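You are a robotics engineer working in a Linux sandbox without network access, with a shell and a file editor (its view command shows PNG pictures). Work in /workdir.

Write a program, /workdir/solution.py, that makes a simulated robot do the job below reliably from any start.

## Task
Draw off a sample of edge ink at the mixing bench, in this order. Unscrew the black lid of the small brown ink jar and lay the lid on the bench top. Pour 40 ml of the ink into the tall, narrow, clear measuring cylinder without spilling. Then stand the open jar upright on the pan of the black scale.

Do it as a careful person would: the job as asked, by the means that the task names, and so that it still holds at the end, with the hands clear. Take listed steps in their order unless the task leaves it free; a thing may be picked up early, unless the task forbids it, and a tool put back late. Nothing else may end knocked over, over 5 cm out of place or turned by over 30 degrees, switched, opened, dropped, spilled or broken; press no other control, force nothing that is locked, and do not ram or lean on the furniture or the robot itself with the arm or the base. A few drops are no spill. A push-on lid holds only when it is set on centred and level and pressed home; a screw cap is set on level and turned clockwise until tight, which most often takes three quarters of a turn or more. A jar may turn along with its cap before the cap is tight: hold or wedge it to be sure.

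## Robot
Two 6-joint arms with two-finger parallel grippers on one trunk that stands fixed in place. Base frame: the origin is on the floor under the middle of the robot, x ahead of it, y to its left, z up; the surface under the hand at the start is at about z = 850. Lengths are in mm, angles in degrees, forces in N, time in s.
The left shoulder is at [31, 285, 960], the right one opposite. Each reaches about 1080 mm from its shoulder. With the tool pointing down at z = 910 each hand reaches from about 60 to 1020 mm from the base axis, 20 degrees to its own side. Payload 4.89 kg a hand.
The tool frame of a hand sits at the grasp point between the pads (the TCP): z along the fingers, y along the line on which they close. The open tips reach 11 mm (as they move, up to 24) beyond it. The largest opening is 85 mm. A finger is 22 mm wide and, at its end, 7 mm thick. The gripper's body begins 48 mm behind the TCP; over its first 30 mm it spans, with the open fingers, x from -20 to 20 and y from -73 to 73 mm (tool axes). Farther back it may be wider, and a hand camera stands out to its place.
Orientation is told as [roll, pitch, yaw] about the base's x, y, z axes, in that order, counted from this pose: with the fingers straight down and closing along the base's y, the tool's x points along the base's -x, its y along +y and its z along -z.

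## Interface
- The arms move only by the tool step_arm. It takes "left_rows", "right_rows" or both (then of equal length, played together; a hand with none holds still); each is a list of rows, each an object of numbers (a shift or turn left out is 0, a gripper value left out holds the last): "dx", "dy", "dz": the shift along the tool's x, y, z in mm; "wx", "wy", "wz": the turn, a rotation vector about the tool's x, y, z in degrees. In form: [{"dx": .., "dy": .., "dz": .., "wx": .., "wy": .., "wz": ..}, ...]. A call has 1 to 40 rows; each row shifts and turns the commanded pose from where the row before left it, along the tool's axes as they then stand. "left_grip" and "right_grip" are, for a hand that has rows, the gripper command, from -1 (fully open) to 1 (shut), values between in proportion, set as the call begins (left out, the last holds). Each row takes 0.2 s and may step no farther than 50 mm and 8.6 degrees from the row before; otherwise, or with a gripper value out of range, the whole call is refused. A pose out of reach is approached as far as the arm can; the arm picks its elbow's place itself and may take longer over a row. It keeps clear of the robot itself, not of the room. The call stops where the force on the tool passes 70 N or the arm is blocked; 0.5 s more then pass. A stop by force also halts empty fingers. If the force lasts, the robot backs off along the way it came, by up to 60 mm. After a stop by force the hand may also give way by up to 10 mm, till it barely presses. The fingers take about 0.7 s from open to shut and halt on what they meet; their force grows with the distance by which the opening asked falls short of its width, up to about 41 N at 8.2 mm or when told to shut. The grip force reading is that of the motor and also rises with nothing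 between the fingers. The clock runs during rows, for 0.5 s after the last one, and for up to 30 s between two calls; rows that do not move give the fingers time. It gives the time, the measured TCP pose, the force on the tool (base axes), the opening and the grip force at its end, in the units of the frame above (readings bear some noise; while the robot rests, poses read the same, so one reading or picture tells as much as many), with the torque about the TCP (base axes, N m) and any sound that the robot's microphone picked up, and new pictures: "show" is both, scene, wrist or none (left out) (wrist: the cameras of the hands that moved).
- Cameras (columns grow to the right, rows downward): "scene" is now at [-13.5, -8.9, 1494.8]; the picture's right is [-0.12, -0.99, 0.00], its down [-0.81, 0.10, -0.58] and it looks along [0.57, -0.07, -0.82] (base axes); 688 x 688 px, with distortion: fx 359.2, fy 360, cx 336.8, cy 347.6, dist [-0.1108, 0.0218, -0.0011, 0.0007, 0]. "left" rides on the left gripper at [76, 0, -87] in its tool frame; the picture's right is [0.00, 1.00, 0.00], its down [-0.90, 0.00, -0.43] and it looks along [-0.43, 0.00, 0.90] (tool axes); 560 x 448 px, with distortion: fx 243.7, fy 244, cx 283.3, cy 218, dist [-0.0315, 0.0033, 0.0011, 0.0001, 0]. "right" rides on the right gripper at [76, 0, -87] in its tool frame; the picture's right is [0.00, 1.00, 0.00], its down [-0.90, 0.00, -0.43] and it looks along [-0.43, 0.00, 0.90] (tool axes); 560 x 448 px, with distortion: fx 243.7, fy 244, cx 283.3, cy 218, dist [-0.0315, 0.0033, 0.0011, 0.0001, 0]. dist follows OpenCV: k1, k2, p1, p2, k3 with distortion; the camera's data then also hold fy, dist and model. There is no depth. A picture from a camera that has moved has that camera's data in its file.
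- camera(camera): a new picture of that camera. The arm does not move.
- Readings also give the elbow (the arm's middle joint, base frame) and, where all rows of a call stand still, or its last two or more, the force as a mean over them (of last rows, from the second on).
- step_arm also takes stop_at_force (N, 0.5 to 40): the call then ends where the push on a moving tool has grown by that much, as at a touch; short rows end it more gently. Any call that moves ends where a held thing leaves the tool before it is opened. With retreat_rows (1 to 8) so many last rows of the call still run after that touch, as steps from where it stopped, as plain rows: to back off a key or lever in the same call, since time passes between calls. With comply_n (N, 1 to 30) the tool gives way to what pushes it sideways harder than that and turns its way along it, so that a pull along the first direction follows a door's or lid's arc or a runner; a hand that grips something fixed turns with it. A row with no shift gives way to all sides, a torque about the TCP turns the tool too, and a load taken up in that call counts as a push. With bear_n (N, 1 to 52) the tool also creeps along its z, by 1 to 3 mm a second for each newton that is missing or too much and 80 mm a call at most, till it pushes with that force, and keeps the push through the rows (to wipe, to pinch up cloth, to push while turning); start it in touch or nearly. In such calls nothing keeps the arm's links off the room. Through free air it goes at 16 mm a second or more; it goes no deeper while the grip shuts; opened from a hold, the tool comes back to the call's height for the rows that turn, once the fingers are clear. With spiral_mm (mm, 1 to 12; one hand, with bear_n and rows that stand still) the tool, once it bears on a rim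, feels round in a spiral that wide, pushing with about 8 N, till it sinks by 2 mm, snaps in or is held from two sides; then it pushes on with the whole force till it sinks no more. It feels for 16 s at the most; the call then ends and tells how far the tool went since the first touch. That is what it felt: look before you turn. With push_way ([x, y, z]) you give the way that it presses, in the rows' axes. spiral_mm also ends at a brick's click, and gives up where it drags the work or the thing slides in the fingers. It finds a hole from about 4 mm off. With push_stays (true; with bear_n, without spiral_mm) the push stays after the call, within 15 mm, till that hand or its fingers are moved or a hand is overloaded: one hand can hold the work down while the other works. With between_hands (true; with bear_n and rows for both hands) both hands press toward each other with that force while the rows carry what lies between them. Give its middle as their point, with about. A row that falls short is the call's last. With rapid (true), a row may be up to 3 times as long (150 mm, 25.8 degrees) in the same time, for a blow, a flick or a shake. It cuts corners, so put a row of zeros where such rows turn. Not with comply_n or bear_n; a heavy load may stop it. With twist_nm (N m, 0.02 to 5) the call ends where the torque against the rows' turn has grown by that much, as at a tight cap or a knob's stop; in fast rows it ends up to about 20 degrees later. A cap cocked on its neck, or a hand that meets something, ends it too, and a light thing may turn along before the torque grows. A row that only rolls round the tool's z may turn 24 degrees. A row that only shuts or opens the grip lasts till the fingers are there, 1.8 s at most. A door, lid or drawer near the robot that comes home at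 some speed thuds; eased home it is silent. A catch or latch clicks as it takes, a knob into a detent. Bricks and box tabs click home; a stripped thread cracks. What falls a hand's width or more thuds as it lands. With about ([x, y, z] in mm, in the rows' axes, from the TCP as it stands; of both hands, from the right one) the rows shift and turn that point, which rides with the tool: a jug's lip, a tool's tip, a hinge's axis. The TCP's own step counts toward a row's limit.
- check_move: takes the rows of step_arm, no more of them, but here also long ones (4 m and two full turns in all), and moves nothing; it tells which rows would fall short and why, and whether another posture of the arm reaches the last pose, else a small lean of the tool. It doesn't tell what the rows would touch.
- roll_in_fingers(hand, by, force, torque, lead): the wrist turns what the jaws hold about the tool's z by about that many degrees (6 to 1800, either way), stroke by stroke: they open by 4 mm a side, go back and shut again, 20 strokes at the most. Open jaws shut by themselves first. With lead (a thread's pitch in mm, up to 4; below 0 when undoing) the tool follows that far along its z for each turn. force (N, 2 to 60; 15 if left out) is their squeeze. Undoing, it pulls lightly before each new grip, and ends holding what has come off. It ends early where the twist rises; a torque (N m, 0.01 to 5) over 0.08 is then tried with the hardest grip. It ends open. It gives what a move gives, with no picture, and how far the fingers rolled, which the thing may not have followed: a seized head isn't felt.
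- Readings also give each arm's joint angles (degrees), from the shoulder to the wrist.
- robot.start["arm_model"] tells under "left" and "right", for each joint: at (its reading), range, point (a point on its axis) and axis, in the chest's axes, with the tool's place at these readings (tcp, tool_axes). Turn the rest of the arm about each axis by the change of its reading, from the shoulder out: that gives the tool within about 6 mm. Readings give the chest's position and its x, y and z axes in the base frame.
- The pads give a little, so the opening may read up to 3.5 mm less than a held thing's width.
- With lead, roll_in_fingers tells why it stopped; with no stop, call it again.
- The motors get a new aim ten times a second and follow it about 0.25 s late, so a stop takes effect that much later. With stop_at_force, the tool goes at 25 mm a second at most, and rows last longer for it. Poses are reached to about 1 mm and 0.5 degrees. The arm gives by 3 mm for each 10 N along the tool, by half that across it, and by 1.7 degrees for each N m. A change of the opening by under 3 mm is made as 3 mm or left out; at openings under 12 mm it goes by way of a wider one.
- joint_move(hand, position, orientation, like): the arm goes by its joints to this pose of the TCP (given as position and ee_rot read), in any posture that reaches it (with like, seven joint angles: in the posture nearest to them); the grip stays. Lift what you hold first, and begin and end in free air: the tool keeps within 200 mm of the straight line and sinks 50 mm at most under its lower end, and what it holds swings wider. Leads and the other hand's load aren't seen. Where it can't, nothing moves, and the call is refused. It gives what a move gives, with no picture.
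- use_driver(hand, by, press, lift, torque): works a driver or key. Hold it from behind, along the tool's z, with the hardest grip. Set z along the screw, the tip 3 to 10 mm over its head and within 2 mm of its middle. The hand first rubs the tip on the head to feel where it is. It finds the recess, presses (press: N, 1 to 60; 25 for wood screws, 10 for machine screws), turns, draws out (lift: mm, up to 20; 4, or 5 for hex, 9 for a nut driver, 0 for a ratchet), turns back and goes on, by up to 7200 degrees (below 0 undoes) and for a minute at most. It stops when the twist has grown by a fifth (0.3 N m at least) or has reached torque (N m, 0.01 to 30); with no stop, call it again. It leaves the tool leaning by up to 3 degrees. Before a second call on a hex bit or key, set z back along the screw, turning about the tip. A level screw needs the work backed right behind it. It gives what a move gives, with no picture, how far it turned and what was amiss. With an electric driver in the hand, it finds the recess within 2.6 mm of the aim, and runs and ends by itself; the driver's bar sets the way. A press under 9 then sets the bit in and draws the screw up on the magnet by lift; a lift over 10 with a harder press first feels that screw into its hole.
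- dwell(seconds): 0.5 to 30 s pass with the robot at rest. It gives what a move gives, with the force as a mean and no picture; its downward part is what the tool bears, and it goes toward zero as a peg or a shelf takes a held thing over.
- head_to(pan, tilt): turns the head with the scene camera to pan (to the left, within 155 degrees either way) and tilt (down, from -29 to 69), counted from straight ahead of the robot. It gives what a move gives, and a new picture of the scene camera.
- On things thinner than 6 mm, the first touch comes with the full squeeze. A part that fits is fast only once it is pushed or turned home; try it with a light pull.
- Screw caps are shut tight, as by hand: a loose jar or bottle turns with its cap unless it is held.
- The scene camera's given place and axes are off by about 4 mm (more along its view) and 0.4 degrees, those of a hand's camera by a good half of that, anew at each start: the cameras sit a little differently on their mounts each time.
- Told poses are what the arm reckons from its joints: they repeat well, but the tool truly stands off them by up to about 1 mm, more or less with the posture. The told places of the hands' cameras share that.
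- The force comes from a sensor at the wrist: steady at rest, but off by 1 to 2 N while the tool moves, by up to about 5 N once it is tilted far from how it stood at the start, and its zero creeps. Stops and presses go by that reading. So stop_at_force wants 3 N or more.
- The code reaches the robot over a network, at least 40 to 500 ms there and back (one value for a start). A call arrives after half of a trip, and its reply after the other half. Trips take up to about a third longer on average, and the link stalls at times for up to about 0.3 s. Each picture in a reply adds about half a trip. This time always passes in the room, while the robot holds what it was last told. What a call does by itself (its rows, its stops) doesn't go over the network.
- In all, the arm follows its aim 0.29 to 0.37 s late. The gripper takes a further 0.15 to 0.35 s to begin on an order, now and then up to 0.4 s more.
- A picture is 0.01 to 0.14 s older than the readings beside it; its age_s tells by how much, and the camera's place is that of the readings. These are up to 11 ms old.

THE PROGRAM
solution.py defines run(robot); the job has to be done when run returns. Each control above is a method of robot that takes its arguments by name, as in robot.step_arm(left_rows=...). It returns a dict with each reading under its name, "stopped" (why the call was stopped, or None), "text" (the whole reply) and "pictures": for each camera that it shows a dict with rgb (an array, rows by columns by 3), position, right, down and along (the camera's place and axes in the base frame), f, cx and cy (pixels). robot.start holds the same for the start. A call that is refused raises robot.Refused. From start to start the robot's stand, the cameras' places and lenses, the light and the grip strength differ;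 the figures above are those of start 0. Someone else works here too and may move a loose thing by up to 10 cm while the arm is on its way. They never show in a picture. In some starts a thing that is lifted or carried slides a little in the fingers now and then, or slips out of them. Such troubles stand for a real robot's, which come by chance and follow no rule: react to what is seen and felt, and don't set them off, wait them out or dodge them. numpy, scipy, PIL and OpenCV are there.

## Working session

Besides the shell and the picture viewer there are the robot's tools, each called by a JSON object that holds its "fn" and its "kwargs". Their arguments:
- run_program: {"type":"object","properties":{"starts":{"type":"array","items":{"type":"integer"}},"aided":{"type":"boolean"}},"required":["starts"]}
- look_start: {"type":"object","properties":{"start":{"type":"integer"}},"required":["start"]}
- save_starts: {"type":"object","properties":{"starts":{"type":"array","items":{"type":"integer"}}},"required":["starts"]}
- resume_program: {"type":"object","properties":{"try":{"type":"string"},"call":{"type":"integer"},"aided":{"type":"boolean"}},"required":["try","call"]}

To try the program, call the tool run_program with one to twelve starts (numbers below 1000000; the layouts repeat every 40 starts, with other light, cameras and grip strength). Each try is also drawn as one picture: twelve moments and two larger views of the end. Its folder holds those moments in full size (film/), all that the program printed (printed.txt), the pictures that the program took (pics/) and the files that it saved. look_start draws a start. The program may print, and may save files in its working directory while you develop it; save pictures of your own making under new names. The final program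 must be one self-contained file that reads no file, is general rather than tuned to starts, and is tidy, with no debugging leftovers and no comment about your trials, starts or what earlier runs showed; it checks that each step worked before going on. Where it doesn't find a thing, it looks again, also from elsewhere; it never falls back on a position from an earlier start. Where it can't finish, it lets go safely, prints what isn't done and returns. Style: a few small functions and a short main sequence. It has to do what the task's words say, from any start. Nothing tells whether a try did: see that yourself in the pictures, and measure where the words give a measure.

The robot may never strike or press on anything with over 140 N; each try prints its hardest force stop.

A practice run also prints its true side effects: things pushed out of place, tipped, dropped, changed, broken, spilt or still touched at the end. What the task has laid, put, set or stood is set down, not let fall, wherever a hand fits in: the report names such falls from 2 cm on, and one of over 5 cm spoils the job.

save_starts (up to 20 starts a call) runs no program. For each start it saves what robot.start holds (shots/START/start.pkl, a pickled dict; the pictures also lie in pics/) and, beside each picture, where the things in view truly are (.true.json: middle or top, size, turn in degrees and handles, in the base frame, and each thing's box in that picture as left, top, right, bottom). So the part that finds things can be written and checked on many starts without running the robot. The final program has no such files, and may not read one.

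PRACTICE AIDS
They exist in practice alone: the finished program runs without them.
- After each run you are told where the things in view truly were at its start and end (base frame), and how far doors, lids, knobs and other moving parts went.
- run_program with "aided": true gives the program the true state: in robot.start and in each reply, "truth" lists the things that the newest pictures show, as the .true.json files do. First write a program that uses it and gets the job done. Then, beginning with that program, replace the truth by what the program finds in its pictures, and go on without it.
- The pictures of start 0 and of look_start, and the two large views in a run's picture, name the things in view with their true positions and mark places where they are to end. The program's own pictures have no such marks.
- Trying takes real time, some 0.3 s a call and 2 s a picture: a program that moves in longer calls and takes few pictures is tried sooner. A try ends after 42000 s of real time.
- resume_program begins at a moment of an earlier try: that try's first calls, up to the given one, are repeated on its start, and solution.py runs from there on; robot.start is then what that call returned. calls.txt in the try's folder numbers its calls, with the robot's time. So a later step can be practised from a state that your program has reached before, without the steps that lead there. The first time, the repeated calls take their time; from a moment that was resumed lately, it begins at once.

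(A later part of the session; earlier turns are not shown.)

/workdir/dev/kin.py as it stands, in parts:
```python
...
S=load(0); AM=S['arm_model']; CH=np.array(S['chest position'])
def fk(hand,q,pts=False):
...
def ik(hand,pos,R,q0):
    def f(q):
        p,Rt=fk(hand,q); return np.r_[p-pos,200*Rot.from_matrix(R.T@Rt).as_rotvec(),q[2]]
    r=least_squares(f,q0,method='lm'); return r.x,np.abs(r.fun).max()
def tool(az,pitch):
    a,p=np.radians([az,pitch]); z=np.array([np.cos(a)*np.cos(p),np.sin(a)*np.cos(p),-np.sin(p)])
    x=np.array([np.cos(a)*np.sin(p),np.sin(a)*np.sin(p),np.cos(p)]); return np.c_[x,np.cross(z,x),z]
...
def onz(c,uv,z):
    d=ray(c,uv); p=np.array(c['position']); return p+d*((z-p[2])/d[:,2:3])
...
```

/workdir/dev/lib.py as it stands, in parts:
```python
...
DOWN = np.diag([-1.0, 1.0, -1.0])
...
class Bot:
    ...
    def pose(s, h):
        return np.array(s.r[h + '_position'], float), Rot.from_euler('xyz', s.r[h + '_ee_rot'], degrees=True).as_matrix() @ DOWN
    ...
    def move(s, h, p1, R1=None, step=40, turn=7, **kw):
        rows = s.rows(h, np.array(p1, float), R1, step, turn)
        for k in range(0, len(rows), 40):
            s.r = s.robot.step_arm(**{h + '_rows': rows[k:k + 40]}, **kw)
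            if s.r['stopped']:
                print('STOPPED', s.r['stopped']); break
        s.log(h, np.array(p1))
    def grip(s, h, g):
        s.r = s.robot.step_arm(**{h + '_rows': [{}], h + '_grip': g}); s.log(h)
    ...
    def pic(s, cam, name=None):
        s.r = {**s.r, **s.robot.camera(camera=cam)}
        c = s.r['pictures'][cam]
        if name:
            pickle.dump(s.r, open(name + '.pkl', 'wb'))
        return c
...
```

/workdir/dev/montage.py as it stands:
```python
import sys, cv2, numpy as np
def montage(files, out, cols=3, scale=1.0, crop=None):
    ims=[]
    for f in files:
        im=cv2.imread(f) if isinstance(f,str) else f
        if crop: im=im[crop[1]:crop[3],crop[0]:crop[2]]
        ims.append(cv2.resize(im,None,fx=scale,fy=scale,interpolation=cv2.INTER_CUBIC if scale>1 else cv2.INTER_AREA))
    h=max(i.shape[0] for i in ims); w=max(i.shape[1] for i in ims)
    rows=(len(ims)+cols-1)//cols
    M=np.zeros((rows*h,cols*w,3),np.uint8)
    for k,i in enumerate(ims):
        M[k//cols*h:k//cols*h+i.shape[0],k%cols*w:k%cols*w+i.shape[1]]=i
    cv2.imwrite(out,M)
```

View /workdir/dev/m.png

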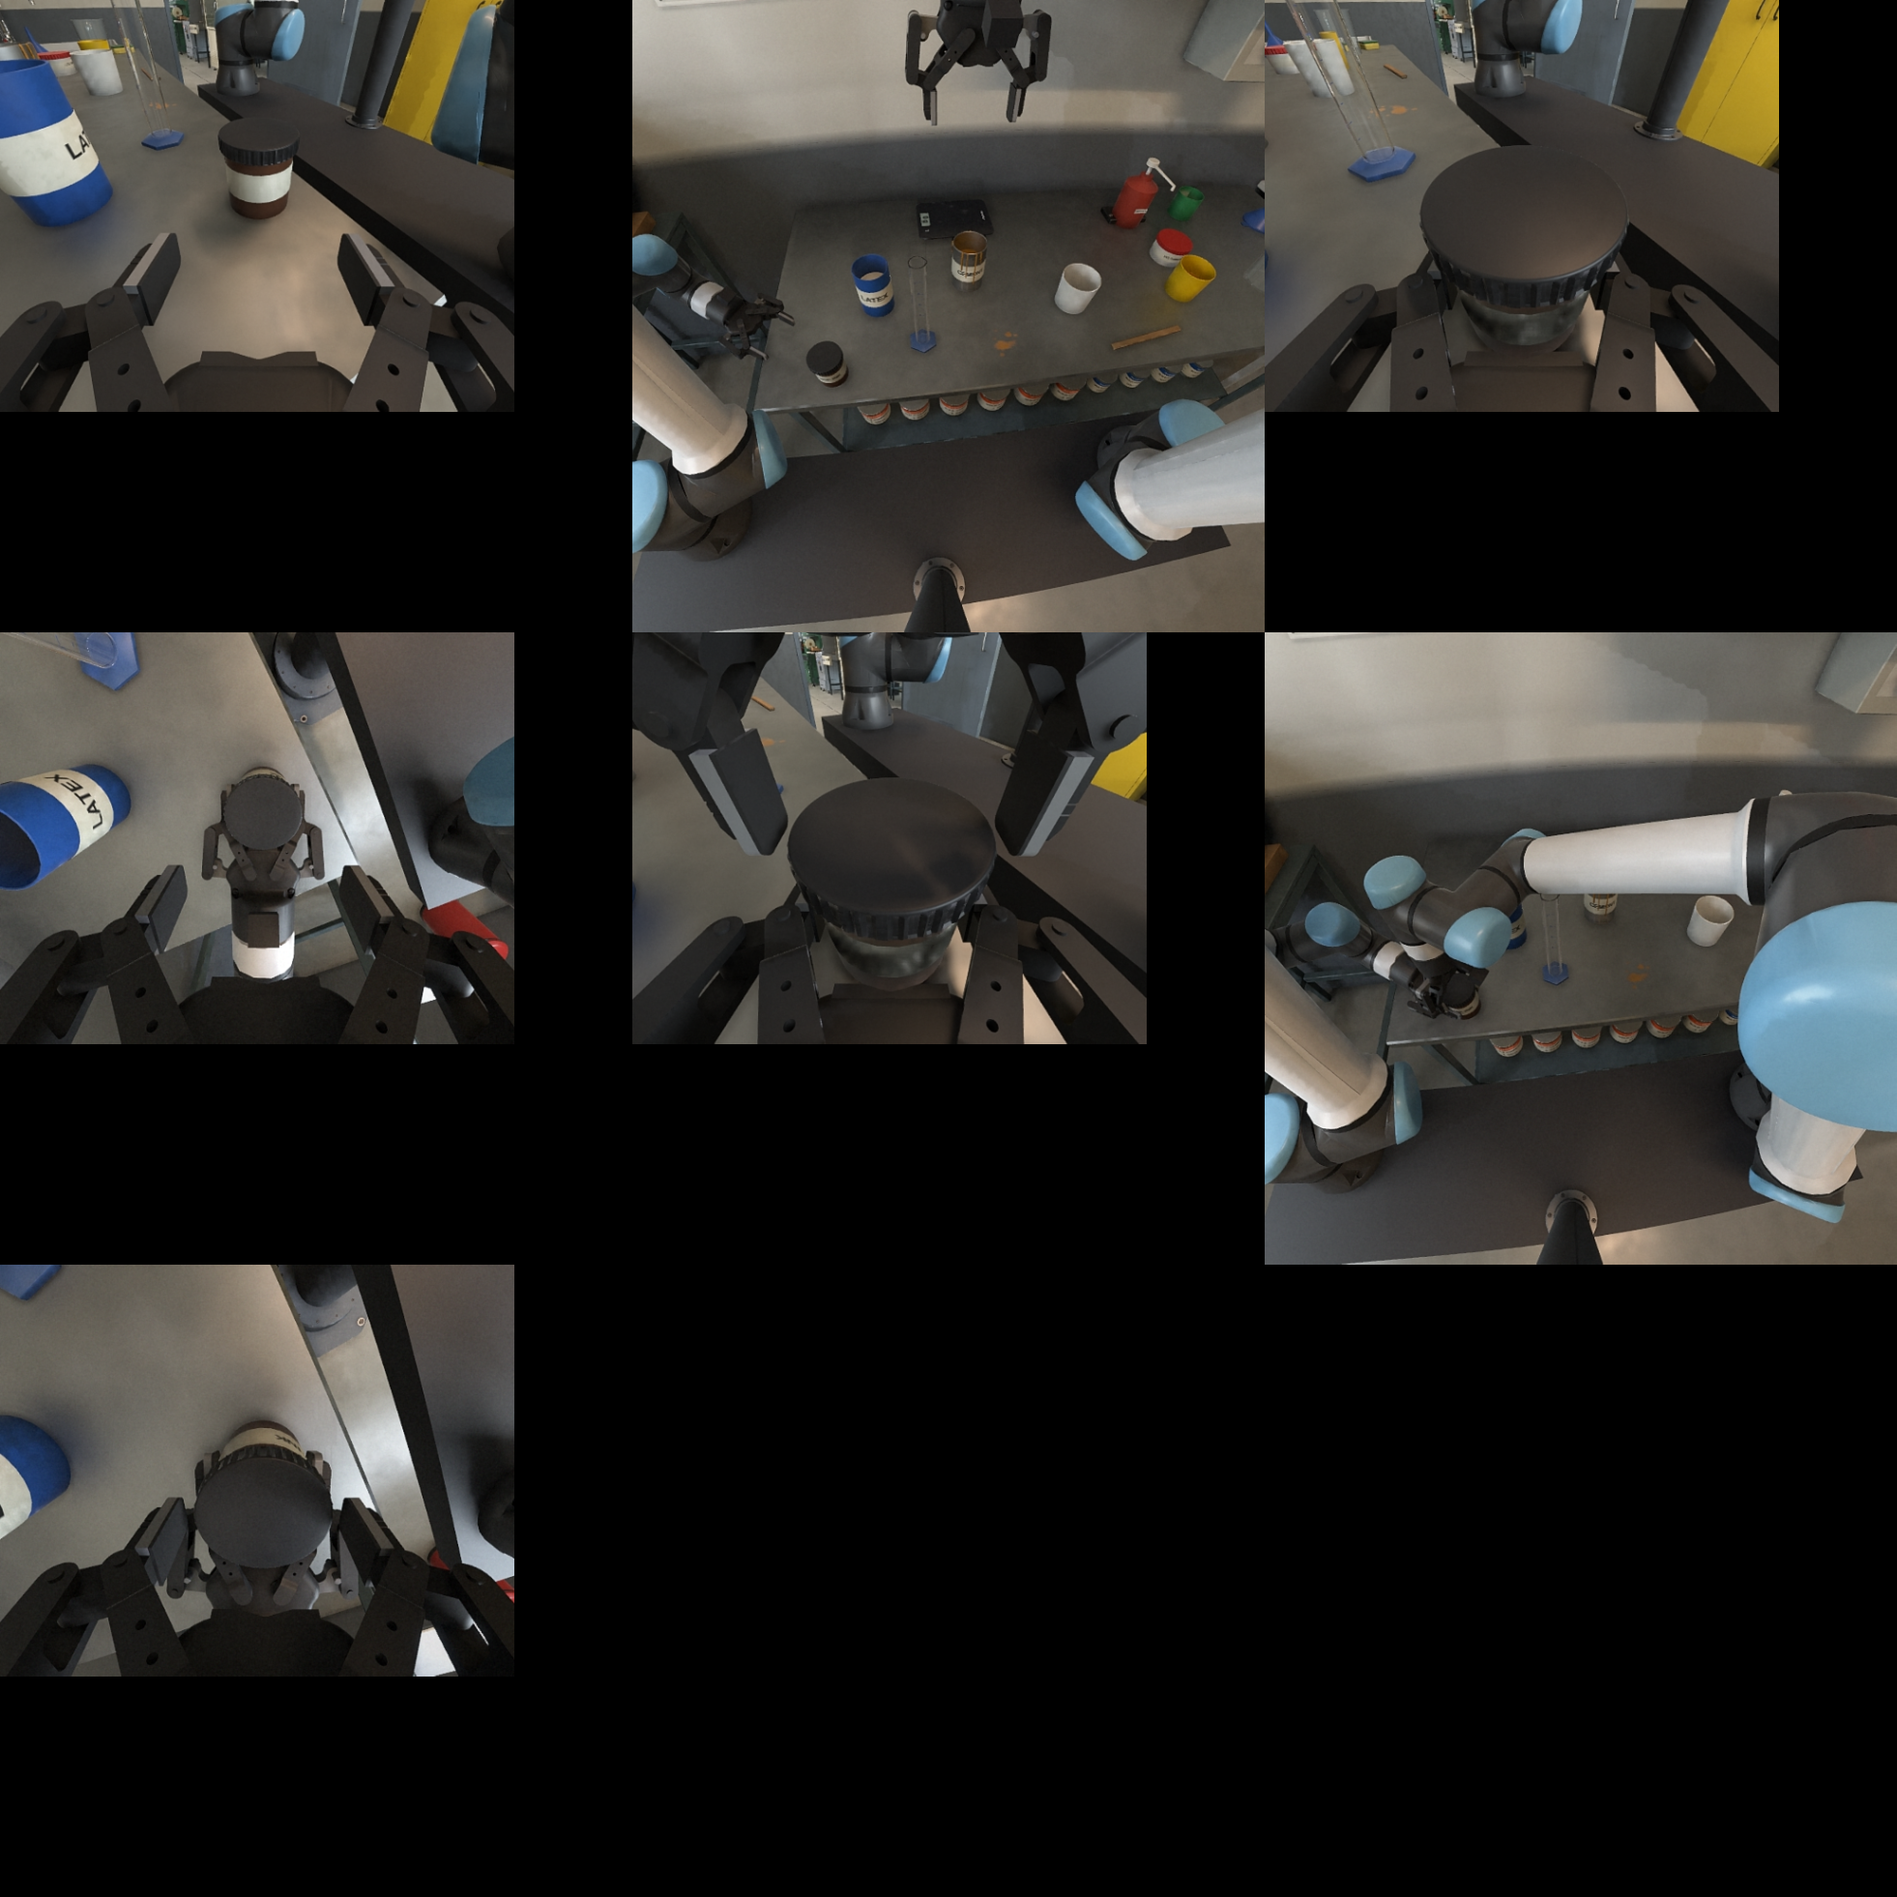

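```bash
cd /workdir && cat > dev/e2.py <<'E'
def run(robot):
    b = Bot(robot)
    b.r = robot.dwell(seconds=0.5)
    p, R = b.pose('right')
    def st(rows, **kw):
        b.r = robot.step_arm(right_rows=rows, **kw); r = b.r
        print(r['time_s'], r['right_position'], r['right_ee_rot'], 'F', r['right_wrist_force'], 'T', r['right_ft_torque'], r['right_width'], '|L', r['left_position'], r['left_ee_rot'], r['left_wrist_force'], r['left_width'], r['stopped'], [l for l in r['text'].split('\n') if 'sound' in l])
    st([{'wz': 7.5}] * 6)
    for k in range(6):
        st([{}], right_grip=1)
        for j in range(3):
            st([{'wz': -7.5, 'dz': -3 * 7.5 / 360}] * 4)
        st([{'dz': -1}] * 3 + [{}] * 2)
        b.pic('left')
        print([t for t in b.r['truth'] if 'jar' in t['name']])
        st([{'dz': 1}] * 3)
        st([{}], right_grip=-1)
        st([{'wz': 22.5}] * 4)
E
cat dev/lib.py dev/e2.py > solution.py
```

```text
(no output)
```

{"fn": "resume_program", "kwargs": {"try": "003_start0", "call": 13, "aided": true}}

```text
start 0: the program ran to its end; ended at 130 s after 56 calls; force stops 0; side effects: ink jar is still touched; picture: runs/004_start0/film.png
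truly, at the start (base frame, mm): edge ink jar middle [320.0, 180.0, 887.0], turned -90.0 degrees; measuring cylinder middle [380.0, -20.0, 975.0], turned 90.0 degrees; mixing scale pan top [790.0, -168.0, 868.0], turned 180.0 degrees; edge ink jar lid middle [320.0, 180.0, 921.0], turned -90.0 degrees
truly, at the end (base frame, mm): edge ink jar middle [320.0, 180.0, 888.0], turned -90.0 degrees; measuring cylinder middle [380.0, -20.0, 975.0], turned 90.0 degrees; edge ink jar lid middle [320.0, 180.0, 924.0], turned 89.0 degrees; latex beaker middle [500.0, 80.0, 915.0], turned -90.0 degrees; cement can middle [550.0, -150.0, 915.0], turned -90.0 degrees
0.2, 0.3] T [0.02, -0.06, -0.01] 70.8 |L [320.3, 179.9, 884.5] [0.2, 74.9, 60.5] [-2.9, 2.5, -1.7] 62.7 None []
[{'name': 'edge ink jar', 'centre': [320.0, 180.0, 888.0], 'size': [64.0, 64.0, 75.0], 'yaw': -90.0, 'tilt': 0, 'foot_top_z': [850.0, 925.0]}, {'name': 'edge ink jar lid', 'centre': [320.0, 180.0, 928.0], 'size': [72.0, 71.0, 14.0], 'yaw': -1.0, 'tilt': 0, 'foot_top_z': [921.0, 935.0]}]
110.0 [320.0, 180.2, 936.6] [0.0, 0.0, 105.0] F [-0.7, 0.0, 0.8] T [0.01, -0.09, 0.01] 70.8 |L [320.2, 179.9, 884.5] [0.3, 74.9, 60.6] [-3.5, 2.2, -1.2] 62.7 None []
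111.7 [320.0, 180.2, 936.7] [0.0, 0.0, 105.0] F [-0.6, 0.1, 0.7] T [-0.02, -0.06, 0.0] 85.1 |L [320.3, 179.9, 884.5] [0.3, 74.9, 60.5] [-3.6, 2.1, -1.5] 62.7 None []
113.7 [320.1, 180.2, 936.8] [-0.1, 0.0, 15.0] F [0.8, -0.6, 0.1] T [0.08, 0.12, 0.0] 85.1 |L [320.3, 179.9, 884.5] [0.3, 74.9, 60.5] [-3.0, 2.1, -1.4] 62.7 None []
116.1 [320.1, 180.2, 937.0] [-0.1, 0.0, 15.1] F [0.8, -0.4, 0.2] T [0.04, 0.12, -0.01] 71.5 |L [320.2, 179.9, 884.5] [0.2, 74.9, 60.5] [-3.1, 2.3, -1.5] 62.7 None []
118.0 [320.0, 180.2, 937.0] [0.0, 0.0, 45.2] F [0.6, -0.3, 0.0] T [0.05, 0.1, 0.0] 71.5 |L [320.2, 179.9, 884.5] [0.2, 74.9, 60.5] [-3.0, 2.3, -1.8] 62.7 None []
120.0 [320.1, 180.6, 937.8] [0.0, 0.0, 75.2] F [0.2, -0.5, 0.1] T [0.09, 0.05, 0.0] 71.5 |L [320.2, 179.9, 884.5] [0.2, 74.9, 60.5] [-3.7, 1.9, -1.5] 62.7 None []
122.0 [320.0, 180.6, 937.5] [0.0, 0.0, 105.1] F [0.6, -0.1, 0.6] T [0.02, 0.1, 0.0] 71.5 |L [320.2, 179.9, 884.5] [0.2, 74.9, 60.5] [-2.9, 2.2, -1.6] 62.7 None []
124.0 [319.9, 180.3, 940.6] [0.0, 0.0, 105.0] F [0.2, -0.6, 1.0] T [0.09, 0.04, -0.02] 71.5 |L [320.2, 179.9, 884.5] [0.2, 74.9, 60.5] [-3.5, 2.0, -1.1] 62.7 None []
[{'name': 'edge ink jar', 'centre': [320.0, 180.0, 888.0], 'size': [64.0, 64.0, 75.0], 'yaw': -90.0, 'tilt': 0, 'foot_top_z': [850.0, 925.0]}, {'name': 'edge ink jar lid', 'centre': [320.0, 180.0, 928.0], 'size': [72.0, 71.0, 14.0], 'yaw': 89.0, 'tilt': 0, 'foot_top_z': [921.0, 935.0]}]
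126.4 [319.9, 180.2, 937.7] [0.0, 0.0, 105.0] F [0.4, -0.7, 0.6] T [0.08, 0.06, 0.0] 71.5 |L [320.3, 179.9, 884.5] [0.3, 74.9, 60.5] [-3.0, 2.5, -1.5] 62.7 None []
128.1 [319.9, 180.2, 937.7] [0.0, 0.0, 105.0] F [0.2, -0.5, 0.7] T [0.06, 0.04, 0.0] 85.1 |L [320.2, 179.9, 884.5] [0.2, 74.9, 60.5] [-3.1, 2.7, -1.8] 62.7 None []
130.2 [320.0, 180.3, 937.8] [-0.1, 0.0, 14.9] F [-0.6, -0.7, 0.7] T [0.11, -0.08, -0.01] 85.1 |L [320.3, 179.9, 884.5] [0.2, 74.9, 60.5] [-2.8, 2.5, -1.5] 62.7 None []
```

```bash
cd /workdir && sed -e "s/\[{'name': 'edge ink jar'.*'edge ink jar lid'//" -e 's/|L.*\] \[/|L [/' runs/004_start0/printed.txt | cut -c1-170 | head -40
```

```text
31.0 [320.0, 179.9, 931.0] [0.0, 0.0, 15.1] F [-0.2, -0.8, 0.1] T [0.1, -0.02, 0.0] 85.1 |L [-2.7, 1.9, -0.3] 62.7 None []
33.4 [319.9, 179.9, 931.3] [0.0, 0.0, 15.1] F [-0.1, -0.4, 1.9] T [0.09, -0.03, 0.0] 70.8 |L [-2.3, 2.1, 0.3] 62.7 None []
35.4 [319.9, 179.9, 931.6] [0.0, 0.0, 45.3] F [-0.2, 0.0, 0.7] T [0.04, 0.08, -0.08] 70.8 |L [-2.1, 2.9, -1.1] 62.7 None []
37.3 [319.9, 179.9, 932.0] [0.0, 0.0, 75.3] F [-0.2, 0.5, 0.1] T [-0.01, 0.0, -0.06] 70.8 |L [-1.5, 2.8, -1.1] 62.7 None []
39.3 [320.0, 179.9, 932.3] [0.0, 0.0, 105.0] F [-0.4, -0.5, 0.6] T [0.07, -0.01, -0.06] 70.8 |L [-2.5, 2.0, -1.0] 62.7 None []
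41.4 [319.8, 180.1, 933.1] [0.0, -0.1, 105.0] F [0.1, -0.3, -5.4] T [0.13, -0.04, -0.04] 70.8 |L [-2.9, 2.0, 3.0] 62.7 None []
, 'centre': [320.0, 180.0, 923.0], 'size': [72.0, 71.0, 14.0], 'yaw': 0.0, 'tilt': 0, 'foot_top_z': [916.0, 930.0]}]
43.8 [319.9, 180.2, 932.3] [0.0, 0.0, 105.0] F [-0.6, -0.6, 0.6] T [0.09, -0.04, -0.04] 70.8 |L [-2.4, 3.4, -1.2] 62.7 None []
45.5 [319.9, 180.2, 932.3] [0.0, 0.0, 105.0] F [-0.1, -0.9, 0.1] T [0.12, 0.0, 0.0] 85.1 |L [-2.5, 2.9, -1.0] 62.7 None []
47.6 [319.9, 180.1, 932.3] [-0.1, 0.0, 15.0] F [-0.3, -0.5, 0.4] T [0.08, -0.05, 0.0] 85.1 |L [-2.3, 2.8, -1.4] 62.7 None []
50.0 [319.8, 180.0, 932.6] [-0.1, -0.1, 15.1] F [0.3, 0.2, 1.7] T [0.02, -0.05, 0.01] 71.5 |L [-2.7, 2.7, -1.6] 62.7 None []
51.9 [319.9, 179.8, 932.8] [-0.2, -0.1, 44.9] F [0.4, 0.2, 1.1] T [0.01, 0.05, -0.08] 71.5 |L [-2.9, 2.7, -0.9] 62.7 None []
53.8 [319.9, 179.8, 933.2] [-0.2, -0.1, 75.0] F [0.0, -1.1, 0.4] T [0.14, 0.0, -0.08] 71.5 |L [-3.3, 2.2, -0.6] 62.7 None []
55.7 [319.9, 179.7, 933.4] [-0.2, -0.1, 104.9] F [-0.1, -0.3, 0.7] T [0.04, -0.01, -0.07] 71.5 |L [-2.9, 2.6, -1.1] 62.7 None []
57.9 [319.8, 180.0, 934.5] [-0.2, -0.1, 104.9] F [0.1, 0.2, -5.1] T [0.04, -0.04, -0.06] 71.5 |L [-3.1, 2.4, 2.8] 62.7 None []
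, 'centre': [320.0, 180.0, 924.0], 'size': [72.0, 71.0, 14.0], 'yaw': 90.0, 'tilt': 0, 'foot_top_z': [917.0, 931.0]}]
60.4 [320.0, 180.1, 933.7] [-0.2, -0.1, 104.9] F [-0.7, 0.0, 0.4] T [0.0, -0.09, -0.06] 71.5 |L [-2.6, 2.9, -0.9] 62.7 None []
62.2 [319.9, 180.1, 933.7] [-0.2, -0.1, 105.4] F [-0.6, -0.4, -0.2] T [0.05, -0.09, -0.01] 85.1 |L [-3.1, 2.1, -0.8] 62.7 None []
64.1 [320.0, 180.0, 933.6] [-0.3, -0.1, 15.0] F [-0.1, -0.5, 0.4] T [0.07, -0.01, 0.01] 85.1 |L [-2.8, 2.8, -0.8] 62.7 None []
66.5 [319.9, 180.1, 933.9] [-0.2, -0.1, 15.1] F [0.0, -0.1, 2.6] T [0.09, -0.01, 0.0] 70.8 |L [-2.9, 3.0, -1.1] 62.7 None []
68.6 [319.9, 180.0, 934.2] [-0.2, -0.1, 45.0] F [1.0, 0.2, 2.0] T [0.03, 0.07, -0.07] 70.8 |L [-3.2, 2.6, -1.7] 62.7 None []
70.5 [319.7, 179.8, 934.5] [-0.2, -0.1, 75.0] F [-0.3, 1.0, 0.9] T [-0.1, -0.01, -0.07] 70.8 |L [-3.1, 2.1, -1.3] 62.7 None []
72.6 [319.8, 179.8, 934.8] [-0.2, -0.1, 105.1] F [0.0, -0.3, 0.3] T [0.09, -0.02, -0.07] 70.8 |L [-2.8, 2.2, -1.4] 62.7 None []
74.8 [319.9, 179.9, 935.8] [-0.2, -0.1, 105.1] F [0.5, -0.1, -5.2] T [0.11, 0.01, -0.06] 70.8 |L [-3.8, 1.9, 2.3] 62.7 None []
, 'centre': [320.0, 180.0, 925.0], 'size': [72.0, 71.0, 14.0], 'yaw': 180.0, 'tilt': 0, 'foot_top_z': [918.0, 932.0]}]
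77.2 [319.9, 180.0, 934.7] [-0.2, -0.1, 105.1] F [-0.3, -0.1, 1.0] T [0.04, -0.02, -0.06] 70.8 |L [-2.8, 2.4, -1.1] 62.7 None []
78.9 [319.9, 180.0, 934.7] [-0.2, -0.1, 105.1] F [0.0, -0.3, 0.3] T [0.04, 0.01, 0.01] 85.1 |L [-3.1, 2.4, -1.6] 62.7 None []
80.8 [319.9, 180.0, 934.3] [0.0, 0.0, 15.1] F [-0.5, 0.5, 0.2] T [-0.08, -0.06, 0.01] 85.1 |L [-3.0, 2.3, -1.9] 62.7 None []
83.2 [320.0, 179.9, 934.6] [-0.1, 0.0, 15.2] F [-0.3, 0.6, 0.1] T [-0.08, -0.06, -0.01] 71.5 |L [-3.0, 2.5, -1.6] 62.7 None []
85.1 [319.9, 179.9, 934.6] [-0.1, 0.0, 45.3] F [-0.7, -0.6, 0.3] T [0.08, -0.08, 0.0] 71.5 |L [-3.3, 2.5, -1.3] 62.7 None []
87.0 [319.9, 179.8, 934.6] [-0.1, 0.0, 75.1] F [0.4, -0.2, 0.8] T [0.04, 0.06, 0.0] 71.5 |L [-2.9, 2.4, -1.4] 62.7 None []
89.0 [320.0, 179.9, 935.5] [0.0, 0.0, 105.1] F [-1.0, -1.0, 0.0] T [0.13, -0.13, 0.0] 71.5 |L [-3.5, 1.9, -1.6] 62.7 None []
91.1 [320.0, 179.8, 938.6] [0.0, 0.0, 105.1] F [0.4, -0.3, 0.7] T [0.06, 0.06, 0.0] 71.5 |L [-3.4, 2.3, -1.6] 62.7 None []
, 'centre': [320.0, 180.0, 928.0], 'size': [72.0, 71.0, 14.0], 'yaw': -91.0, 'tilt': 0, 'foot_top_z': [921.0, 935.0]}]
93.6 [319.9, 179.8, 935.5] [0.0, 0.0, 105.1] F [-0.2, 0.5, 0.9] T [-0.07, -0.02, 0.0] 71.5 |L [-3.3, 1.9, -1.1] 62.7 None []
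95.3 [319.9, 179.8, 935.5] [0.0, 0.0, 105.1] F [-0.3, 0.0, 0.7] T [0.01, -0.03, 0.01] 85.1 |L [-2.9, 2.9, -1.5] 62.7 None []
97.3 [319.9, 179.9, 935.6] [-0.1, 0.0, 15.2] F [-0.5, 0.3, 0.2] T [-0.05, -0.06, 0.0] 85.1 |L [-2.9, 2.7, -1.5] 62.7 None []
99.7 [319.9, 179.8, 935.7] [-0.1, 0.0, 15.3] F [0.0, 0.3, 0.5] T [-0.06, 0.01, 0.01] 70.8 |L [-3.6, 2.0, -1.8] 62.7 None []
101.6 [320.0, 180.5, 936.0] [-0.1, 0.0, 45.2] F [0.4, -0.5, 1.1] T [0.03, 0.06, -0.01] 70.8 |L [-3.3, 2.2, -1.3] 62.7 None []
103.5 [320.0, 180.4, 936.0] [0.0, 0.0, 75.2] F [-0.7, -0.3, 0.8] T [0.05, -0.09, -0.01] 70.8 |L [-3.5, 2.9, -1.6] 62.7 None []
```

```bash
cd /workdir && grep -n " 91.1" runs/004_start0/calls.txt; python3 - <<'E'
import sys; sys.path.insert(0,'dev')
from kin import *
np.set_printoptions(precision=0,suppress=True,linewidth=150)
def path(hand,q,wp,show=True):
    for (p0,a0,t0),(p1,a1,t1) in zip(wp,wp[1:]):
        mx=0;m6=999
        for s in np.linspace(0,1,25):
            qn,e=ik(hand,np.array(p0)+(np.array(p1)-p0)*s,tool(a0+(a1-a0)*s,t0+(t1-t0)*s),q); mx=max(mx,np.abs(qn-q).max() if s>0 else 0); q=qn; m6=min(m6,abs(q[5]))
        PP=fk(hand,q,True)[2]
        print(p1,a1,t1,q,round(e,1),'maxdq',round(mx),'min6',round(m6),'elb',PP[3],'w1',PP[4],'w2',PP[5])
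    return q
q=np.array([-15.1, 14.6, 0.0, 132.9, 78.4, 46.8, 14.8])
for jar,cyl,sc in [((320,180),(380,-20),(790,-168)),((270,230),(330,30),(740,-118))]:
    print()
    path('left',q,[((*jar,884),-120,15),((*jar,884),-120,15),((*jar,1090),-120,15),((cyl[0]+25,cyl[1]+45,1100),-120,15),((cyl[0]+25,cyl[1]+45,1130),-120,90),((cyl[0]+25,cyl[1]+45,1180),-120,15),((cyl[0]+200,cyl[1]+45,1180),-60,15),((*sc,1100),-60,15),((*sc,902),-60,15)])
print('right')
q=np.array([54.7, 26.0, 0.0, 89.5, 115.5, 90.0, -5.7])
for cyl in [(380,-20),(330,30)]:
  for az in [45,90,135]:
    a=np.radians(az);p=(round(cyl[0]-130*np.cos(a)),round(cyl[1]-130*np.sin(a)),960)
    path('right',q,[((320,-200,1100),180,90),((320,-200,1100),az,90),(p,az,0)])
E
```

```text
47:47 91.1 s step_arm

(320, 180, 884) -120 15 [-15.  15.   0. 133.  78.  47.  14.] 0.0 maxdq 0 min6 47 elb [ 166.  441. 1371.] w1 [ 370.  496. 1040.] w2 [ 403.  373. 1040.]
(320, 180, 1090) -120 15 [-15.  -7.   0. 117.  41.  47.  14.] 0.0 maxdq 2 min6 47 elb [  15.  401. 1382.] w1 [ 370.  496. 1246.] w2 [ 403.  373. 1246.]
(405, 25, 1100) -120 15 [  7.   8.   0. 102.  55.  27.  32.] 0.0 maxdq 1 min6 27 elb [ 116.  406. 1381.] w1 [ 481.  360. 1245.] w2 [ 466.  234. 1245.]
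(405, 25, 1130) -120 90 [34.  2.  0. 90. 92. 90. 94.] 0.0 maxdq 5 min6 27 elb [  69.  406. 1385.] w1 [ 393.  186. 1372.] w2 [ 322.   81. 1372.]
(405, 25, 1180) -120 15 [ 7.  5.  0. 93. 43. 27. 32.] 0.0 maxdq 5 min6 27 elb [  97.  408. 1383.] w1 [ 481.  360. 1325.] w2 [ 466.  234. 1325.]
(580, 25, 1180) -60 15 [  8.   9.   0. 116. 192.  40. 162.] 0.0 maxdq 12 min6 15 elb [ 126.  404. 1379.] w1 [ 442.  359. 1151.] w2 [ 424.  233. 1151.]
(790, -168, 1100) -60 15 [ 22.  50.   0.  65. 186.  53. 168.] 0.0 maxdq 3 min6 40 elb [ 359.  295. 1234.] w1 [ 690.  164. 1068.] w2 [ 643.   46. 1068.]
(790, -168, 902) -60 15 [ 22.  66.   0.  66. 203.  53. 168.] 0.0 maxdq 1 min6 53 elb [ 419.  271. 1133.] w1 [690. 164. 870.] w2 [643.  46. 870.]

(270, 230, 884) -120 15 [-26.   9.   0. 140.  77.  58.  10.] 0.0 maxdq 0 min6 58 elb [ 124.  444. 1379.] w1 [ 303.  533. 1042.] w2 [ 359.  419. 1042.]
(270, 230, 1090) -120 15 [-26. -14.   0. 123.  36.  58.  10.] 0.0 maxdq 2 min6 58 elb [ -30.  368. 1372.] w1 [ 303.  533. 1248.] w2 [ 359.  419. 1248.]
(355, 75, 1100) -120 15 [  1.  -0.   0. 110.  49.  32.  25.] 0.0 maxdq 1 min6 32 elb [  58.  413. 1385.] w1 [ 426.  405. 1250.] w2 [ 423.  278. 1250.]
(355, 75, 1130) -120 90 [32. -8.  0. 99. 91. 90. 92.] 0.0 maxdq 5 min6 32 elb [   7.  445. 1381.] w1 [ 338.  236. 1372.] w2 [ 271.  128. 1372.]
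(355, 75, 1180) -120 15 [  1.  -3.   0. 101.  37.  32.  25.] 0.0 maxdq 5 min6 32 elb [  38.  413. 1384.] w1 [ 426.  405. 1330.] w2 [ 423.  278. 1330.]
(530, 75, 1180) -60 15 [  1.  -1.   0. 127. 189.  34. 157.] 0.0 maxdq 12 min6 15 elb [  54.  413. 1385.] w1 [ 370.  406. 1154.] w2 [ 367.  279. 1154.]
(740, -118, 1100) -60 15 [ 19.  41.   0.  82. 193.  51. 167.] 0.0 maxdq 2 min6 34 elb [ 321.  323. 1281.] w1 [ 633.  215. 1068.] w2 [ 592.   95. 1068.]
(740, -118, 902) -60 15 [ 19.  59.   0.  82. 212.  51. 167.] 0.0 maxdq 1 min6 51 elb [ 403.  295. 1178.] w1 [633. 215. 870.] w2 [592.  95. 870.]
right
(320, -200, 1100) 45 90 [ 17. -25.   0. 115.  90.  90. 152.] 0.0 maxdq 6 min6 90 elb [-113. -466. 1345.] w1 [ 262. -351. 1342.] w2 [ 224. -229. 1342.]
(288, -112, 960) 45 0 [  3.  82.   0. 164. 336.  48. 180.] 0.0 maxdq 85 min6 42 elb [ 480. -393. 1022.] w1 [ 123. -410.  860.] w2 [ 117. -283.  860.]
(320, -200, 1100) 90 90 [ 17. -25.   0. 115.  90.  90. 107.] 0.0 maxdq 4 min6 90 elb [-113. -466. 1345.] w1 [ 262. -351. 1342.] w2 [ 224. -229. 1342.]
(380, -150, 960) 90 0 [-20.   9.   0. 136.  55.  20.   0.] 0.0 maxdq 10 min6 20 elb [ 124. -435. 1380.] w1 [ 337. -512. 1060.] w2 [ 380. -392. 1060.]
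(320, -200, 1100) 135 90 [ 17. -25.   0. 115.  90.  90.  62.] 0.0 maxdq 2 min6 90 elb [-113. -466. 1345.] w1 [ 262. -351. 1342.] w2 [ 224. -229. 1342.]
(472, -112, 960) 135 0 [ 0. 39.  0. 87. 36. 45. -0.] 0.0 maxdq 4 min6 45 elb [ 327. -412. 1291.] w1 [ 644. -410. 1060.] w2 [ 643. -283. 1060.]
(320, -200, 1100) 45 90 [ 17. -25.   0. 115.  90.  90. 152.] 0.0 maxdq 6 min6 90 elb [-113. -466. 1345.] w1 [ 262. -351. 1342.] w2 [ 224. -229. 1342.]
(238, -62, 960) 45 0 [ 42.  60.   0. 157. 307.  87. 180.] 0.0 maxdq 24 min6 68 elb [ 329. -167. 1171.] w1 [ 152. -327.  860.] w2 [  67. -233.  860.]
(320, -200, 1100) 90 90 [ 17. -25.   0. 115.  90.  90. 107.] 0.0 maxdq 4 min6 90 elb [-113. -466. 1345.] w1 [ 262. -351. 1342.] w2 [ 224. -229. 1342.]
(330, -100, 960) 90 0 [-12.   4.   0. 142.  56.  12.   0.] 0.0 maxdq 16 min6 12 elb [  87. -419. 1384.] w1 [ 303. -466. 1060.] w2 [ 330. -342. 1060.]
(320, -200, 1100) 135 90 [ 17. -25.   0. 115.  90.  90.  62.] 0.0 maxdq 2 min6 90 elb [-113. -466. 1345.] w1 [ 262. -351. 1342.] w2 [ 224. -229. 1342.]
(422, -62, 960) 135 0 [ 6. 35.  0. 94. 39. 39. -0.] 0.0 maxdq 5 min6 39 elb [ 303. -389. 1307.] w1 [ 606. -360. 1060.] w2 [ 593. -233. 1060.]
```

```bash
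cd /workdir && cat >> dev/lib.py <<'E'
CAM_AT = np.array([76.0, 0, -87])
CAM_AXES = np.array([[0, 1, 0], [-0.902, 0, -0.4315], [-0.4315, 0, 0.902]]).T
def side_pose(at, az, dip, s):
    a, p = np.radians([az, dip])
    along = np.array([np.cos(a) * np.cos(p), np.sin(a) * np.cos(p), -np.sin(p)])
    right = s * np.array([np.cos(a) * np.sin(p), np.sin(a) * np.sin(p), np.cos(p)])
    R = Rot.from_matrix(np.c_[right, np.cross(along, right), along] @ CAM_AXES.T).as_matrix()
    return at - R @ CAM_AT, R
def head(az):
    return np.array([np.cos(np.radians(az)), np.sin(np.radians(az)), 0])
E
python3 - <<'E'
import sys; sys.path.insert(0,'dev')
from kin import *
from lib import *
np.set_printoptions(precision=0,suppress=True,linewidth=170)
print(onz(S['pictures']['scene'],[(405,375)],850))
def path(hand,q,wp):
    for (p1,R1) in wp:
        p0,R0=fk(hand,q); w=Rot.from_matrix(R0.T@R1).as_rotvec()
        mx=0;m6=999
        for s in np.linspace(0,1,25):
            qn,e=ik(hand,p0+(np.array(p1)-p0)*s,R0@Rot.from_rotvec(w*s).as_matrix(),q); mx=max(mx,np.abs(qn-q).max()); q=qn; m6=min(m6,abs(q[5]))
        PP=fk(hand,q,True)[2]
        print(np.array(p1),q,round(e,1),'maxdq',round(mx),'min6',round(m6),'elb',PP[3],'w1',PP[4],'w2',PP[5],'wc',p1-242*R1[:,2])
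    return q
q0=np.array([54.7, 26.0, 0.0, 89.5, 115.5, 90.0, -5.7])
q0,_=ik('right',np.array([330,-200,1100]),DOWN,q0)
for cyl in [(380,-20),(330,30)]:
  for az in [90,110,130]:
   for s in [1,-1]:
    print(az,s,end=' ')
    path('right',q0,[side_pose(np.array([*cyl,1040])-190*head(az),az,25,s)])
E
```

```text
[[ 351. -198.  850.]]
90 1 [ 411. -109.  993.] [ -3.   8.   0. 116.  73.  37. -46.] 0.0 maxdq 4 min6 37 elb [ 121. -416. 1381.] w1 [ 447. -431. 1163.] w2 [ 452. -304. 1163.] wc [ 515. -307. 1085.]
90 -1 [ 349. -109.  993.] [  -7.   -8.    0.  165.  198.   30. -146.] 0.0 maxdq 11 min6 30 elb [   4. -406. 1381.] w1 [ 155. -424. 1020.] w2 [ 170. -298. 1020.] wc [ 245. -307. 1085.]
110 1 [440. -93. 993.] [  4.  22.   0.  96.  59.  48. -57.] 0.0 maxdq 4 min6 48 elb [ 218. -401. 1354.] w1 [ 564. -374. 1171.] w2 [ 554. -247. 1171.] wc [ 605. -243. 1085.]
110 -1 [ 381. -114.  993.] [-10. -14.   0. 149. 129.  23. 163.] 0.0 maxdq 16 min6 23 elb [ -43. -394. 1371.] w1 [ 231. -443. 1095.] w2 [ 253. -318. 1095.] wc [ 351. -336. 1085.]
130 1 [461. -68. 993.] [ 12.  34.   0.  76.  47.  59. -64.] 0.0 maxdq 4 min6 59 elb [ 292. -363. 1311.] w1 [ 651. -286. 1175.] w2 [ 625. -162. 1175.] wc [ 668. -153. 1085.]
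130 -1 [ 414. -108.  993.] [ -6.  -0.   0. 128.  91.  29. 128.] 0.0 maxdq 9 min6 29 elb [  59. -413. 1385.] w1 [ 368. -445. 1145.] w2 [ 381. -319. 1145.] wc [ 461. -327. 1085.]
90 1 [361. -59. 993.] [  4.   4.   0. 122.  81.  32. -38.] 0.0 maxdq 4 min6 32 elb [  86. -411. 1384.] w1 [ 403. -389. 1155.] w2 [ 394. -262. 1155.] wc [ 465. -257. 1085.]
90 -1 [299. -59. 993.] [  11.    3.    0.  164.  224.   44. -127.] 0.0 maxdq 8 min6 44 elb [  81. -409. 1384.] w1 [ 165. -392. 1002.] w2 [ 141. -268. 1002.] wc [ 195. -257. 1085.]
110 1 [390. -43. 993.] [ 10.  18.   0. 102.  64.  43. -52.] 0.0 maxdq 4 min6 43 elb [ 189. -389. 1364.] w1 [ 523. -328. 1168.] w2 [ 500. -203. 1168.] wc [ 555. -193. 1085.]
110 -1 [331. -64. 993.] [ -0. -10.   0. 156. 164.  24. 188.] 0.0 maxdq 23 min6 23 elb [ -14. -413. 1378.] w1 [ 206. -413. 1054.] w2 [ 206. -286. 1054.] wc [ 301. -286. 1085.]
130 1 [411. -18. 993.] [ 18.  31.   0.  82.  51.  54. -61.] 0.0 maxdq 4 min6 54 elb [ 267. -347. 1324.] w1 [ 612. -238. 1173.] w2 [ 573. -117. 1173.] wc [ 618. -103. 1085.]
130 -1 [364. -58. 993.] [  1.  -4.   0. 135. 107.  25. 142.] 0.0 maxdq 11 min6 25 elb [  27. -414. 1384.] w1 [ 323. -406. 1126.] w2 [ 320. -279. 1126.] wc [ 411. -277. 1085.]
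```

```bash
cd /workdir && cat > dev/e3.py <<'E'
def run(robot):
    b = Bot(robot)
    b.r = robot.dwell(seconds=0.5)
    cyl = np.array([380, -20, 1100.])
    p, R = b.pose('right')
    b.move('right', [*p[:2], 1000], step=15)
    b.pic('left', 'open'); b.pic('right', 'lid')
    b.move('right', [*p[:2], 1180])
    b.move('right', [420, -200, 1180], tool(-135, 90))
    b.move('right', [420, -250, 890])
    b.move('right', [420, -250, 860], step=5, stop_at_force=4)
    b.grip('right', -1)
    b.move('right', [420, -250, 1050])
    ps, Rs = side_pose(np.array([*cyl[:2], 1050]) - 190 * head(100), 100, 20, 1)
    b.move('right', [ps[0], ps[1] - 40, 1050], Rs, right_grip=0.9)
    b.move('right', ps, Rs)
    p, R = b.pose('left')
    lip = R.T @ (np.array([320, 180, 925.5]) + 32 * head(-120) - p)
    print('lip', lip)
    b.move('left', p + [0, 0, 30], step=5)
    b.move('left', [*p[:2], 1100], step=15)
    R1 = tool(-120, 15)
    b.move('left', cyl + [0, 0, 30] - 45 * head(-120) - R1 @ lip, R1, step=12)
    b.pic('left', 'up'); b.pic('right', 'side')
    print(b.r['truth'])
    for tilt, back, up in ((15, 25, 25), (25, 15, 22), (35, 8, 18)):
        R1 = tool(-120, 15 + tilt)
        b.move('left', cyl + [0, 0, up] - back * head(-120) - R1 @ lip, R1, step=8, turn=2)
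        b.pic('left', f'l{tilt}'); b.pic('right', f'r{tilt}')
    print(b.r['truth'])
E
cat dev/lib.py dev/e3.py > solution.py
```

```text
(no output)
```

{"fn": "resume_program", "kwargs": {"try": "004_start0", "call": 47, "aided": true}}

```text
start 0: the program ran to its end; ended at 139 s after 26 calls; force stops 0; side effects: ink jar is still touched; picture: runs/005_start0/film.png
truly, at the start (base frame, mm): edge ink jar middle [320.0, 180.0, 887.0], turned -90.0 degrees; measuring cylinder middle [380.0, -20.0, 975.0], turned 90.0 degrees; mixing scale pan top [790.0, -168.0, 868.0], turned 180.0 degrees; edge ink jar lid middle [320.0, 180.0, 921.0], turned -90.0 degrees
truly, at the end (base frame, mm): edge ink jar middle [409.0, 28.0, 1105.0], turned -85.0 degrees; measuring cylinder middle [380.0, -20.0, 975.0], turned 90.0 degrees; mixing scale pan top [790.0, -168.0, 868.0], turned 180.0 degrees; cement can middle [550.0, -150.0, 915.0], turned -90.0 degrees; edge ink jar lid middle [421.0, -250.0, 857.0], turned -150.0 degrees; latex beaker middle [500.0, 80.0, 915.0], turned -90.0 degrees; mixing cup middle [450.0, -400.0, 895.0], turned -90.0 degrees; mixing scale tare button middle [735.0, -64.0, 869.0], slid to -0.0 (shut 0.0, open 2.0); mixing scale middle [790.0, -150.0, 859.0], turned 180.0 degrees
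truly, parts that move: mixing scale tare button slides from 0 (shut) to 2 (open) mm: -0 at the start, -0 to -0 on the way, -0 at the end
z': [850.0, 980.0]}, {'name': 'edge ink jar lid', 'centre': [421.0, -250.0, 857.0], 'size': [72.0, 71.0, 14.0], 'yaw': -150.0, 'tilt': 0, 'foot_top_z': [850.0, 864.0]}, {'name': 'mixing cup', 'centre': [450.0, -400.0, 895.0], 'size': [90.0, 88.0, 90.0], 'yaw': -90.0, 'tilt': 0, 'foot_top_z': [850.0, 940.0]}, {'name': 'mixing scale tare button', 'centre': [735.0, -64.0, 869.0], 'handles': [[735.0, -64.0, 871.0]], 'moves': 'slides', 'axis': [0.0, 0.0, -1.0], 'now': -0.0, 'shut_open': [0.0, 2.0]}, {'name': 'mixing scale', 'centre': [790.0, -150.0, 859.0], 'size': [170.0, 220.0, 18.0], 'yaw': 180.0, 'tilt': 0, 'foot_top_z': [850.0, 868.0]}]
129.8 left aim [ 413.78   37.27 1093.61] pos [414.6, 37.0, 1093.9] [0.0, 60.2, 59.6] F [-2.5, 1.8, -3.3] T [-0.28, -0.13, 0.32] w 62.7 40.2 q [8.2, 3.6, 0.0, 103.4, 73.6, 36.6, 50.6]
133.4 left aim [ 411.19   32.79 1098.3 ] pos [411.5, 33.1, 1098.5] [-0.3, 50.2, 59.6] F [-2.4, 1.6, -2.0] T [-0.18, -0.25, 0.26] w 62.7 40.2 q [11.4, 0.9, 0.0, 103.3, 83.2, 43.3, 62.0]
137.1 left aim [ 409.4    29.68 1102.7 ] pos [409.6, 29.1, 1102.7] [0.0, 40.0, 60.1] F [-2.3, 1.4, -2.0] T [-0.17, -0.27, 0.19] w 62.7 40.3 q [15.3, -0.4, 0.0, 101.6, 89.3, 51.5, 71.3]
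[{'name': 'edge ink jar', 'centre': [409.0, 28.0, 1105.0], 'size': [64.0, 64.0, 75.0], 'yaw': -85.0, 'tilt': 35, 'foot_top_z': [1049.0, 1161.0]}, {'name': 'measuring cylinder', 'centre': [380.0, -20.0, 975.0], 'size': [66.0, 57.0, 250.0], 'yaw': 90.0, 'tilt': 0, 'foot_top_z': [850.0, 1100.0]}, {'name': 'mixing scale pan', 'top': [790.0, -168.0, 868.0], 'size': [146.0, 140.0], 'yaw': 180.0}, {'name': 'cement can', 'centre': [550.0, -150.0, 915.0], 'size': [80.0, 80.0, 130.0], 'yaw': -90.0, 'tilt': 0, 'foot_top_z': [850.0, 980.0]}, {'name': 'edge ink jar lid', 'centre': [421.0, -250.0, 857.0], 'size': [72.0, 71.0, 14.0], 'yaw': -150.0, 'tilt': 0, 'foot_top_z': [850.0, 864.0]}, {'name': 'latex beaker', 'centre': [500.0, 80.0, 915.0], 'size': [80.0, 80.0, 130.0], 'yaw': -90.0, 'tilt': 0, 'foot_top_z': [850.0, 980.0]}, {'name': 'mixing cup', 'centre': [450.0, -400.0, 895.0], 'size': [90.0, 88.0, 90.0], 'yaw': -90.0, 'tilt': 0, 'foot_top_z': [850.0, 940.0]}, {'name': 'mixing scale tare button', 'centre': [735.0, -64.0, 869.0], 'handles': [[735.0, -64.0, 871.0]], 'moves': 'slides', 'axis': [0.0, 0.0, -1.0], 'now': -0.0, 'shut_open': [0.0, 2.0]}, {'name': 'mixing scale', 'centre': [790.0, -150.0, 859.0], 'size': [170.0, 220.0, 18.0], 'yaw': 180.0, 'tilt': 0, 'foot_top_z': [850.0, 868.0]}]
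```

```bash
cd /workdir && grep -v "^\[{" runs/005_start0/printed.txt | cut -c1-175 | head -12; tail -3 runs/005_start0/calls.txt; python3 -c "
import sys,glob; sys.path.insert(0,'dev')
from montage import *
f=sorted(glob.glob('runs/005_start0/pics/*.png'))
print(f)
f=f[-10:]
montage([f[0],f[2],f[8],f[1],f[3],f[9]],'dev/m.png',3,0.95)
"
```

```text
94.7 right aim [ 320.1  179.8 1000. ] pos [319.9, 179.7, 999.5] [0.0, 0.0, 105.1] F [-0.2, -0.3, -0.4] T [0.05, -0.02, -0.01] w 71.5 40.2 q [54.8, 22.6, 0.0, 83.7, 106.4, 90.0
98.2 right aim [ 320.1  179.8 1180. ] pos [320.2, 180.1, 1180.0] [0.0, 0.0, 105.1] F [0.5, -0.8, -0.3] T [0.12, 0.08, -0.01] w 71.5 40.2 q [54.8, 21.2, 0.0, 59.1, 80.3, 90.0, 
101.3 right aim [ 420 -200 1180] pos [420.1, -200.0, 1180.0] [0.0, 0.1, 45.0] F [-0.5, 0.4, 0.0] T [-0.07, -0.07, 0.0] w 71.5 40.4 q [13.0, -12.0, 0.0, 95.2, 83.1, 90.1, -32.1
104.1 right aim [ 420 -250  890] pos [420.1, -249.6, 890.3] [-0.1, 0.1, 45.1] F [0.5, -0.5, 0.6] T [0.07, 0.09, 0.0] w 71.5 41.1 q [5.7, -3.3, 0.0, 133.4, 130.0, 90.1, -39.4]
STOPPED stopped in row 7 (right hand): the force on the tool changed by as much as was asked; the commanded pose now lies on the row's line, as far along as the tool got
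106.6 right aim [ 420 -250  860] pos [420.7, -249.7, 867.6] [-0.1, 0.1, 45.1] F [-0.5, 0.2, 1.4] T [-0.01, -0.12, 0.0] w 71.5 41.2 q [5.7, -0.4, 0.0, 135.0, 134.6, 90.1, -39.4
108.5 right aim None pos [420.6, -249.7, 867.6] [0.0, 0.1, 45.1] F [-0.6, -0.5, 0.4] T [0.06, -0.08, 0.01] w 85.1 0.0 q [5.7, -0.4, 0.0, 135.0, 134.5, 90.1, -39.4]
110.7 right aim [ 420 -250 1050] pos [419.3, -250.7, 1050.0] [-0.1, 0.1, 45.1] F [-0.2, -0.2, 0.3] T [0.02, -0.02, -0.02] w 85.1 0.0 q [5.6, -15.0, 0.0, 116.6, 101.6, 90.1, -3
114.2 right aim [ 425.38 -138.75 1050.  ] pos [427.0, -138.4, 1050.2] [72.0, 8.3, 34.2] F [-4.2, -2.6, -0.2] T [0.23, -0.24, -0.65] w 4.8 0.0 q [-4.2, 12.9, 0.0, 101.2, 50.1, 
115.8 right aim [ 425.38  -98.75 1011.94] pos [423.7, -98.6, 1012.1] [71.8, 8.6, 34.4] F [-3.8, -2.4, 0.0] T [0.21, -0.24, -0.6] w 4.8 0.1 q [0.5, 15.8, 0.0, 103.9, 58.2, 40.4
lip [47.93  0.62 20.24]
118.1 left aim [320.4 179.8 914.5] pos [320.2, 179.5, 914.1] [0.4, 74.9, 60.7] F [-2.9, 1.9, -3.3] T [-0.23, -0.04, 0.37] w 62.7 40.3 q [-15.1, 10.2, 0.0, 131.6, 72.7, 46.8, 1
71 137.1 s step_arm
72 137.5 s camera
73 138.2 s camera
['runs/005_start0/pics/068_left.png', 'runs/005_start0/pics/069_right.png', 'runs/005_start0/pics/085_left.png', 'runs/005_start0/pics/086_right.png', 'runs/005_start0/pics/088_left.png', 'runs/005_start0/pics/089_right.png', 'runs/005_start0/pics/092_left.png', 'runs/005_start0/pics/093_right.png', 'runs/005_start0/pics/095_left.png', 'runs/005_start0/pics/096_right.png']
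```

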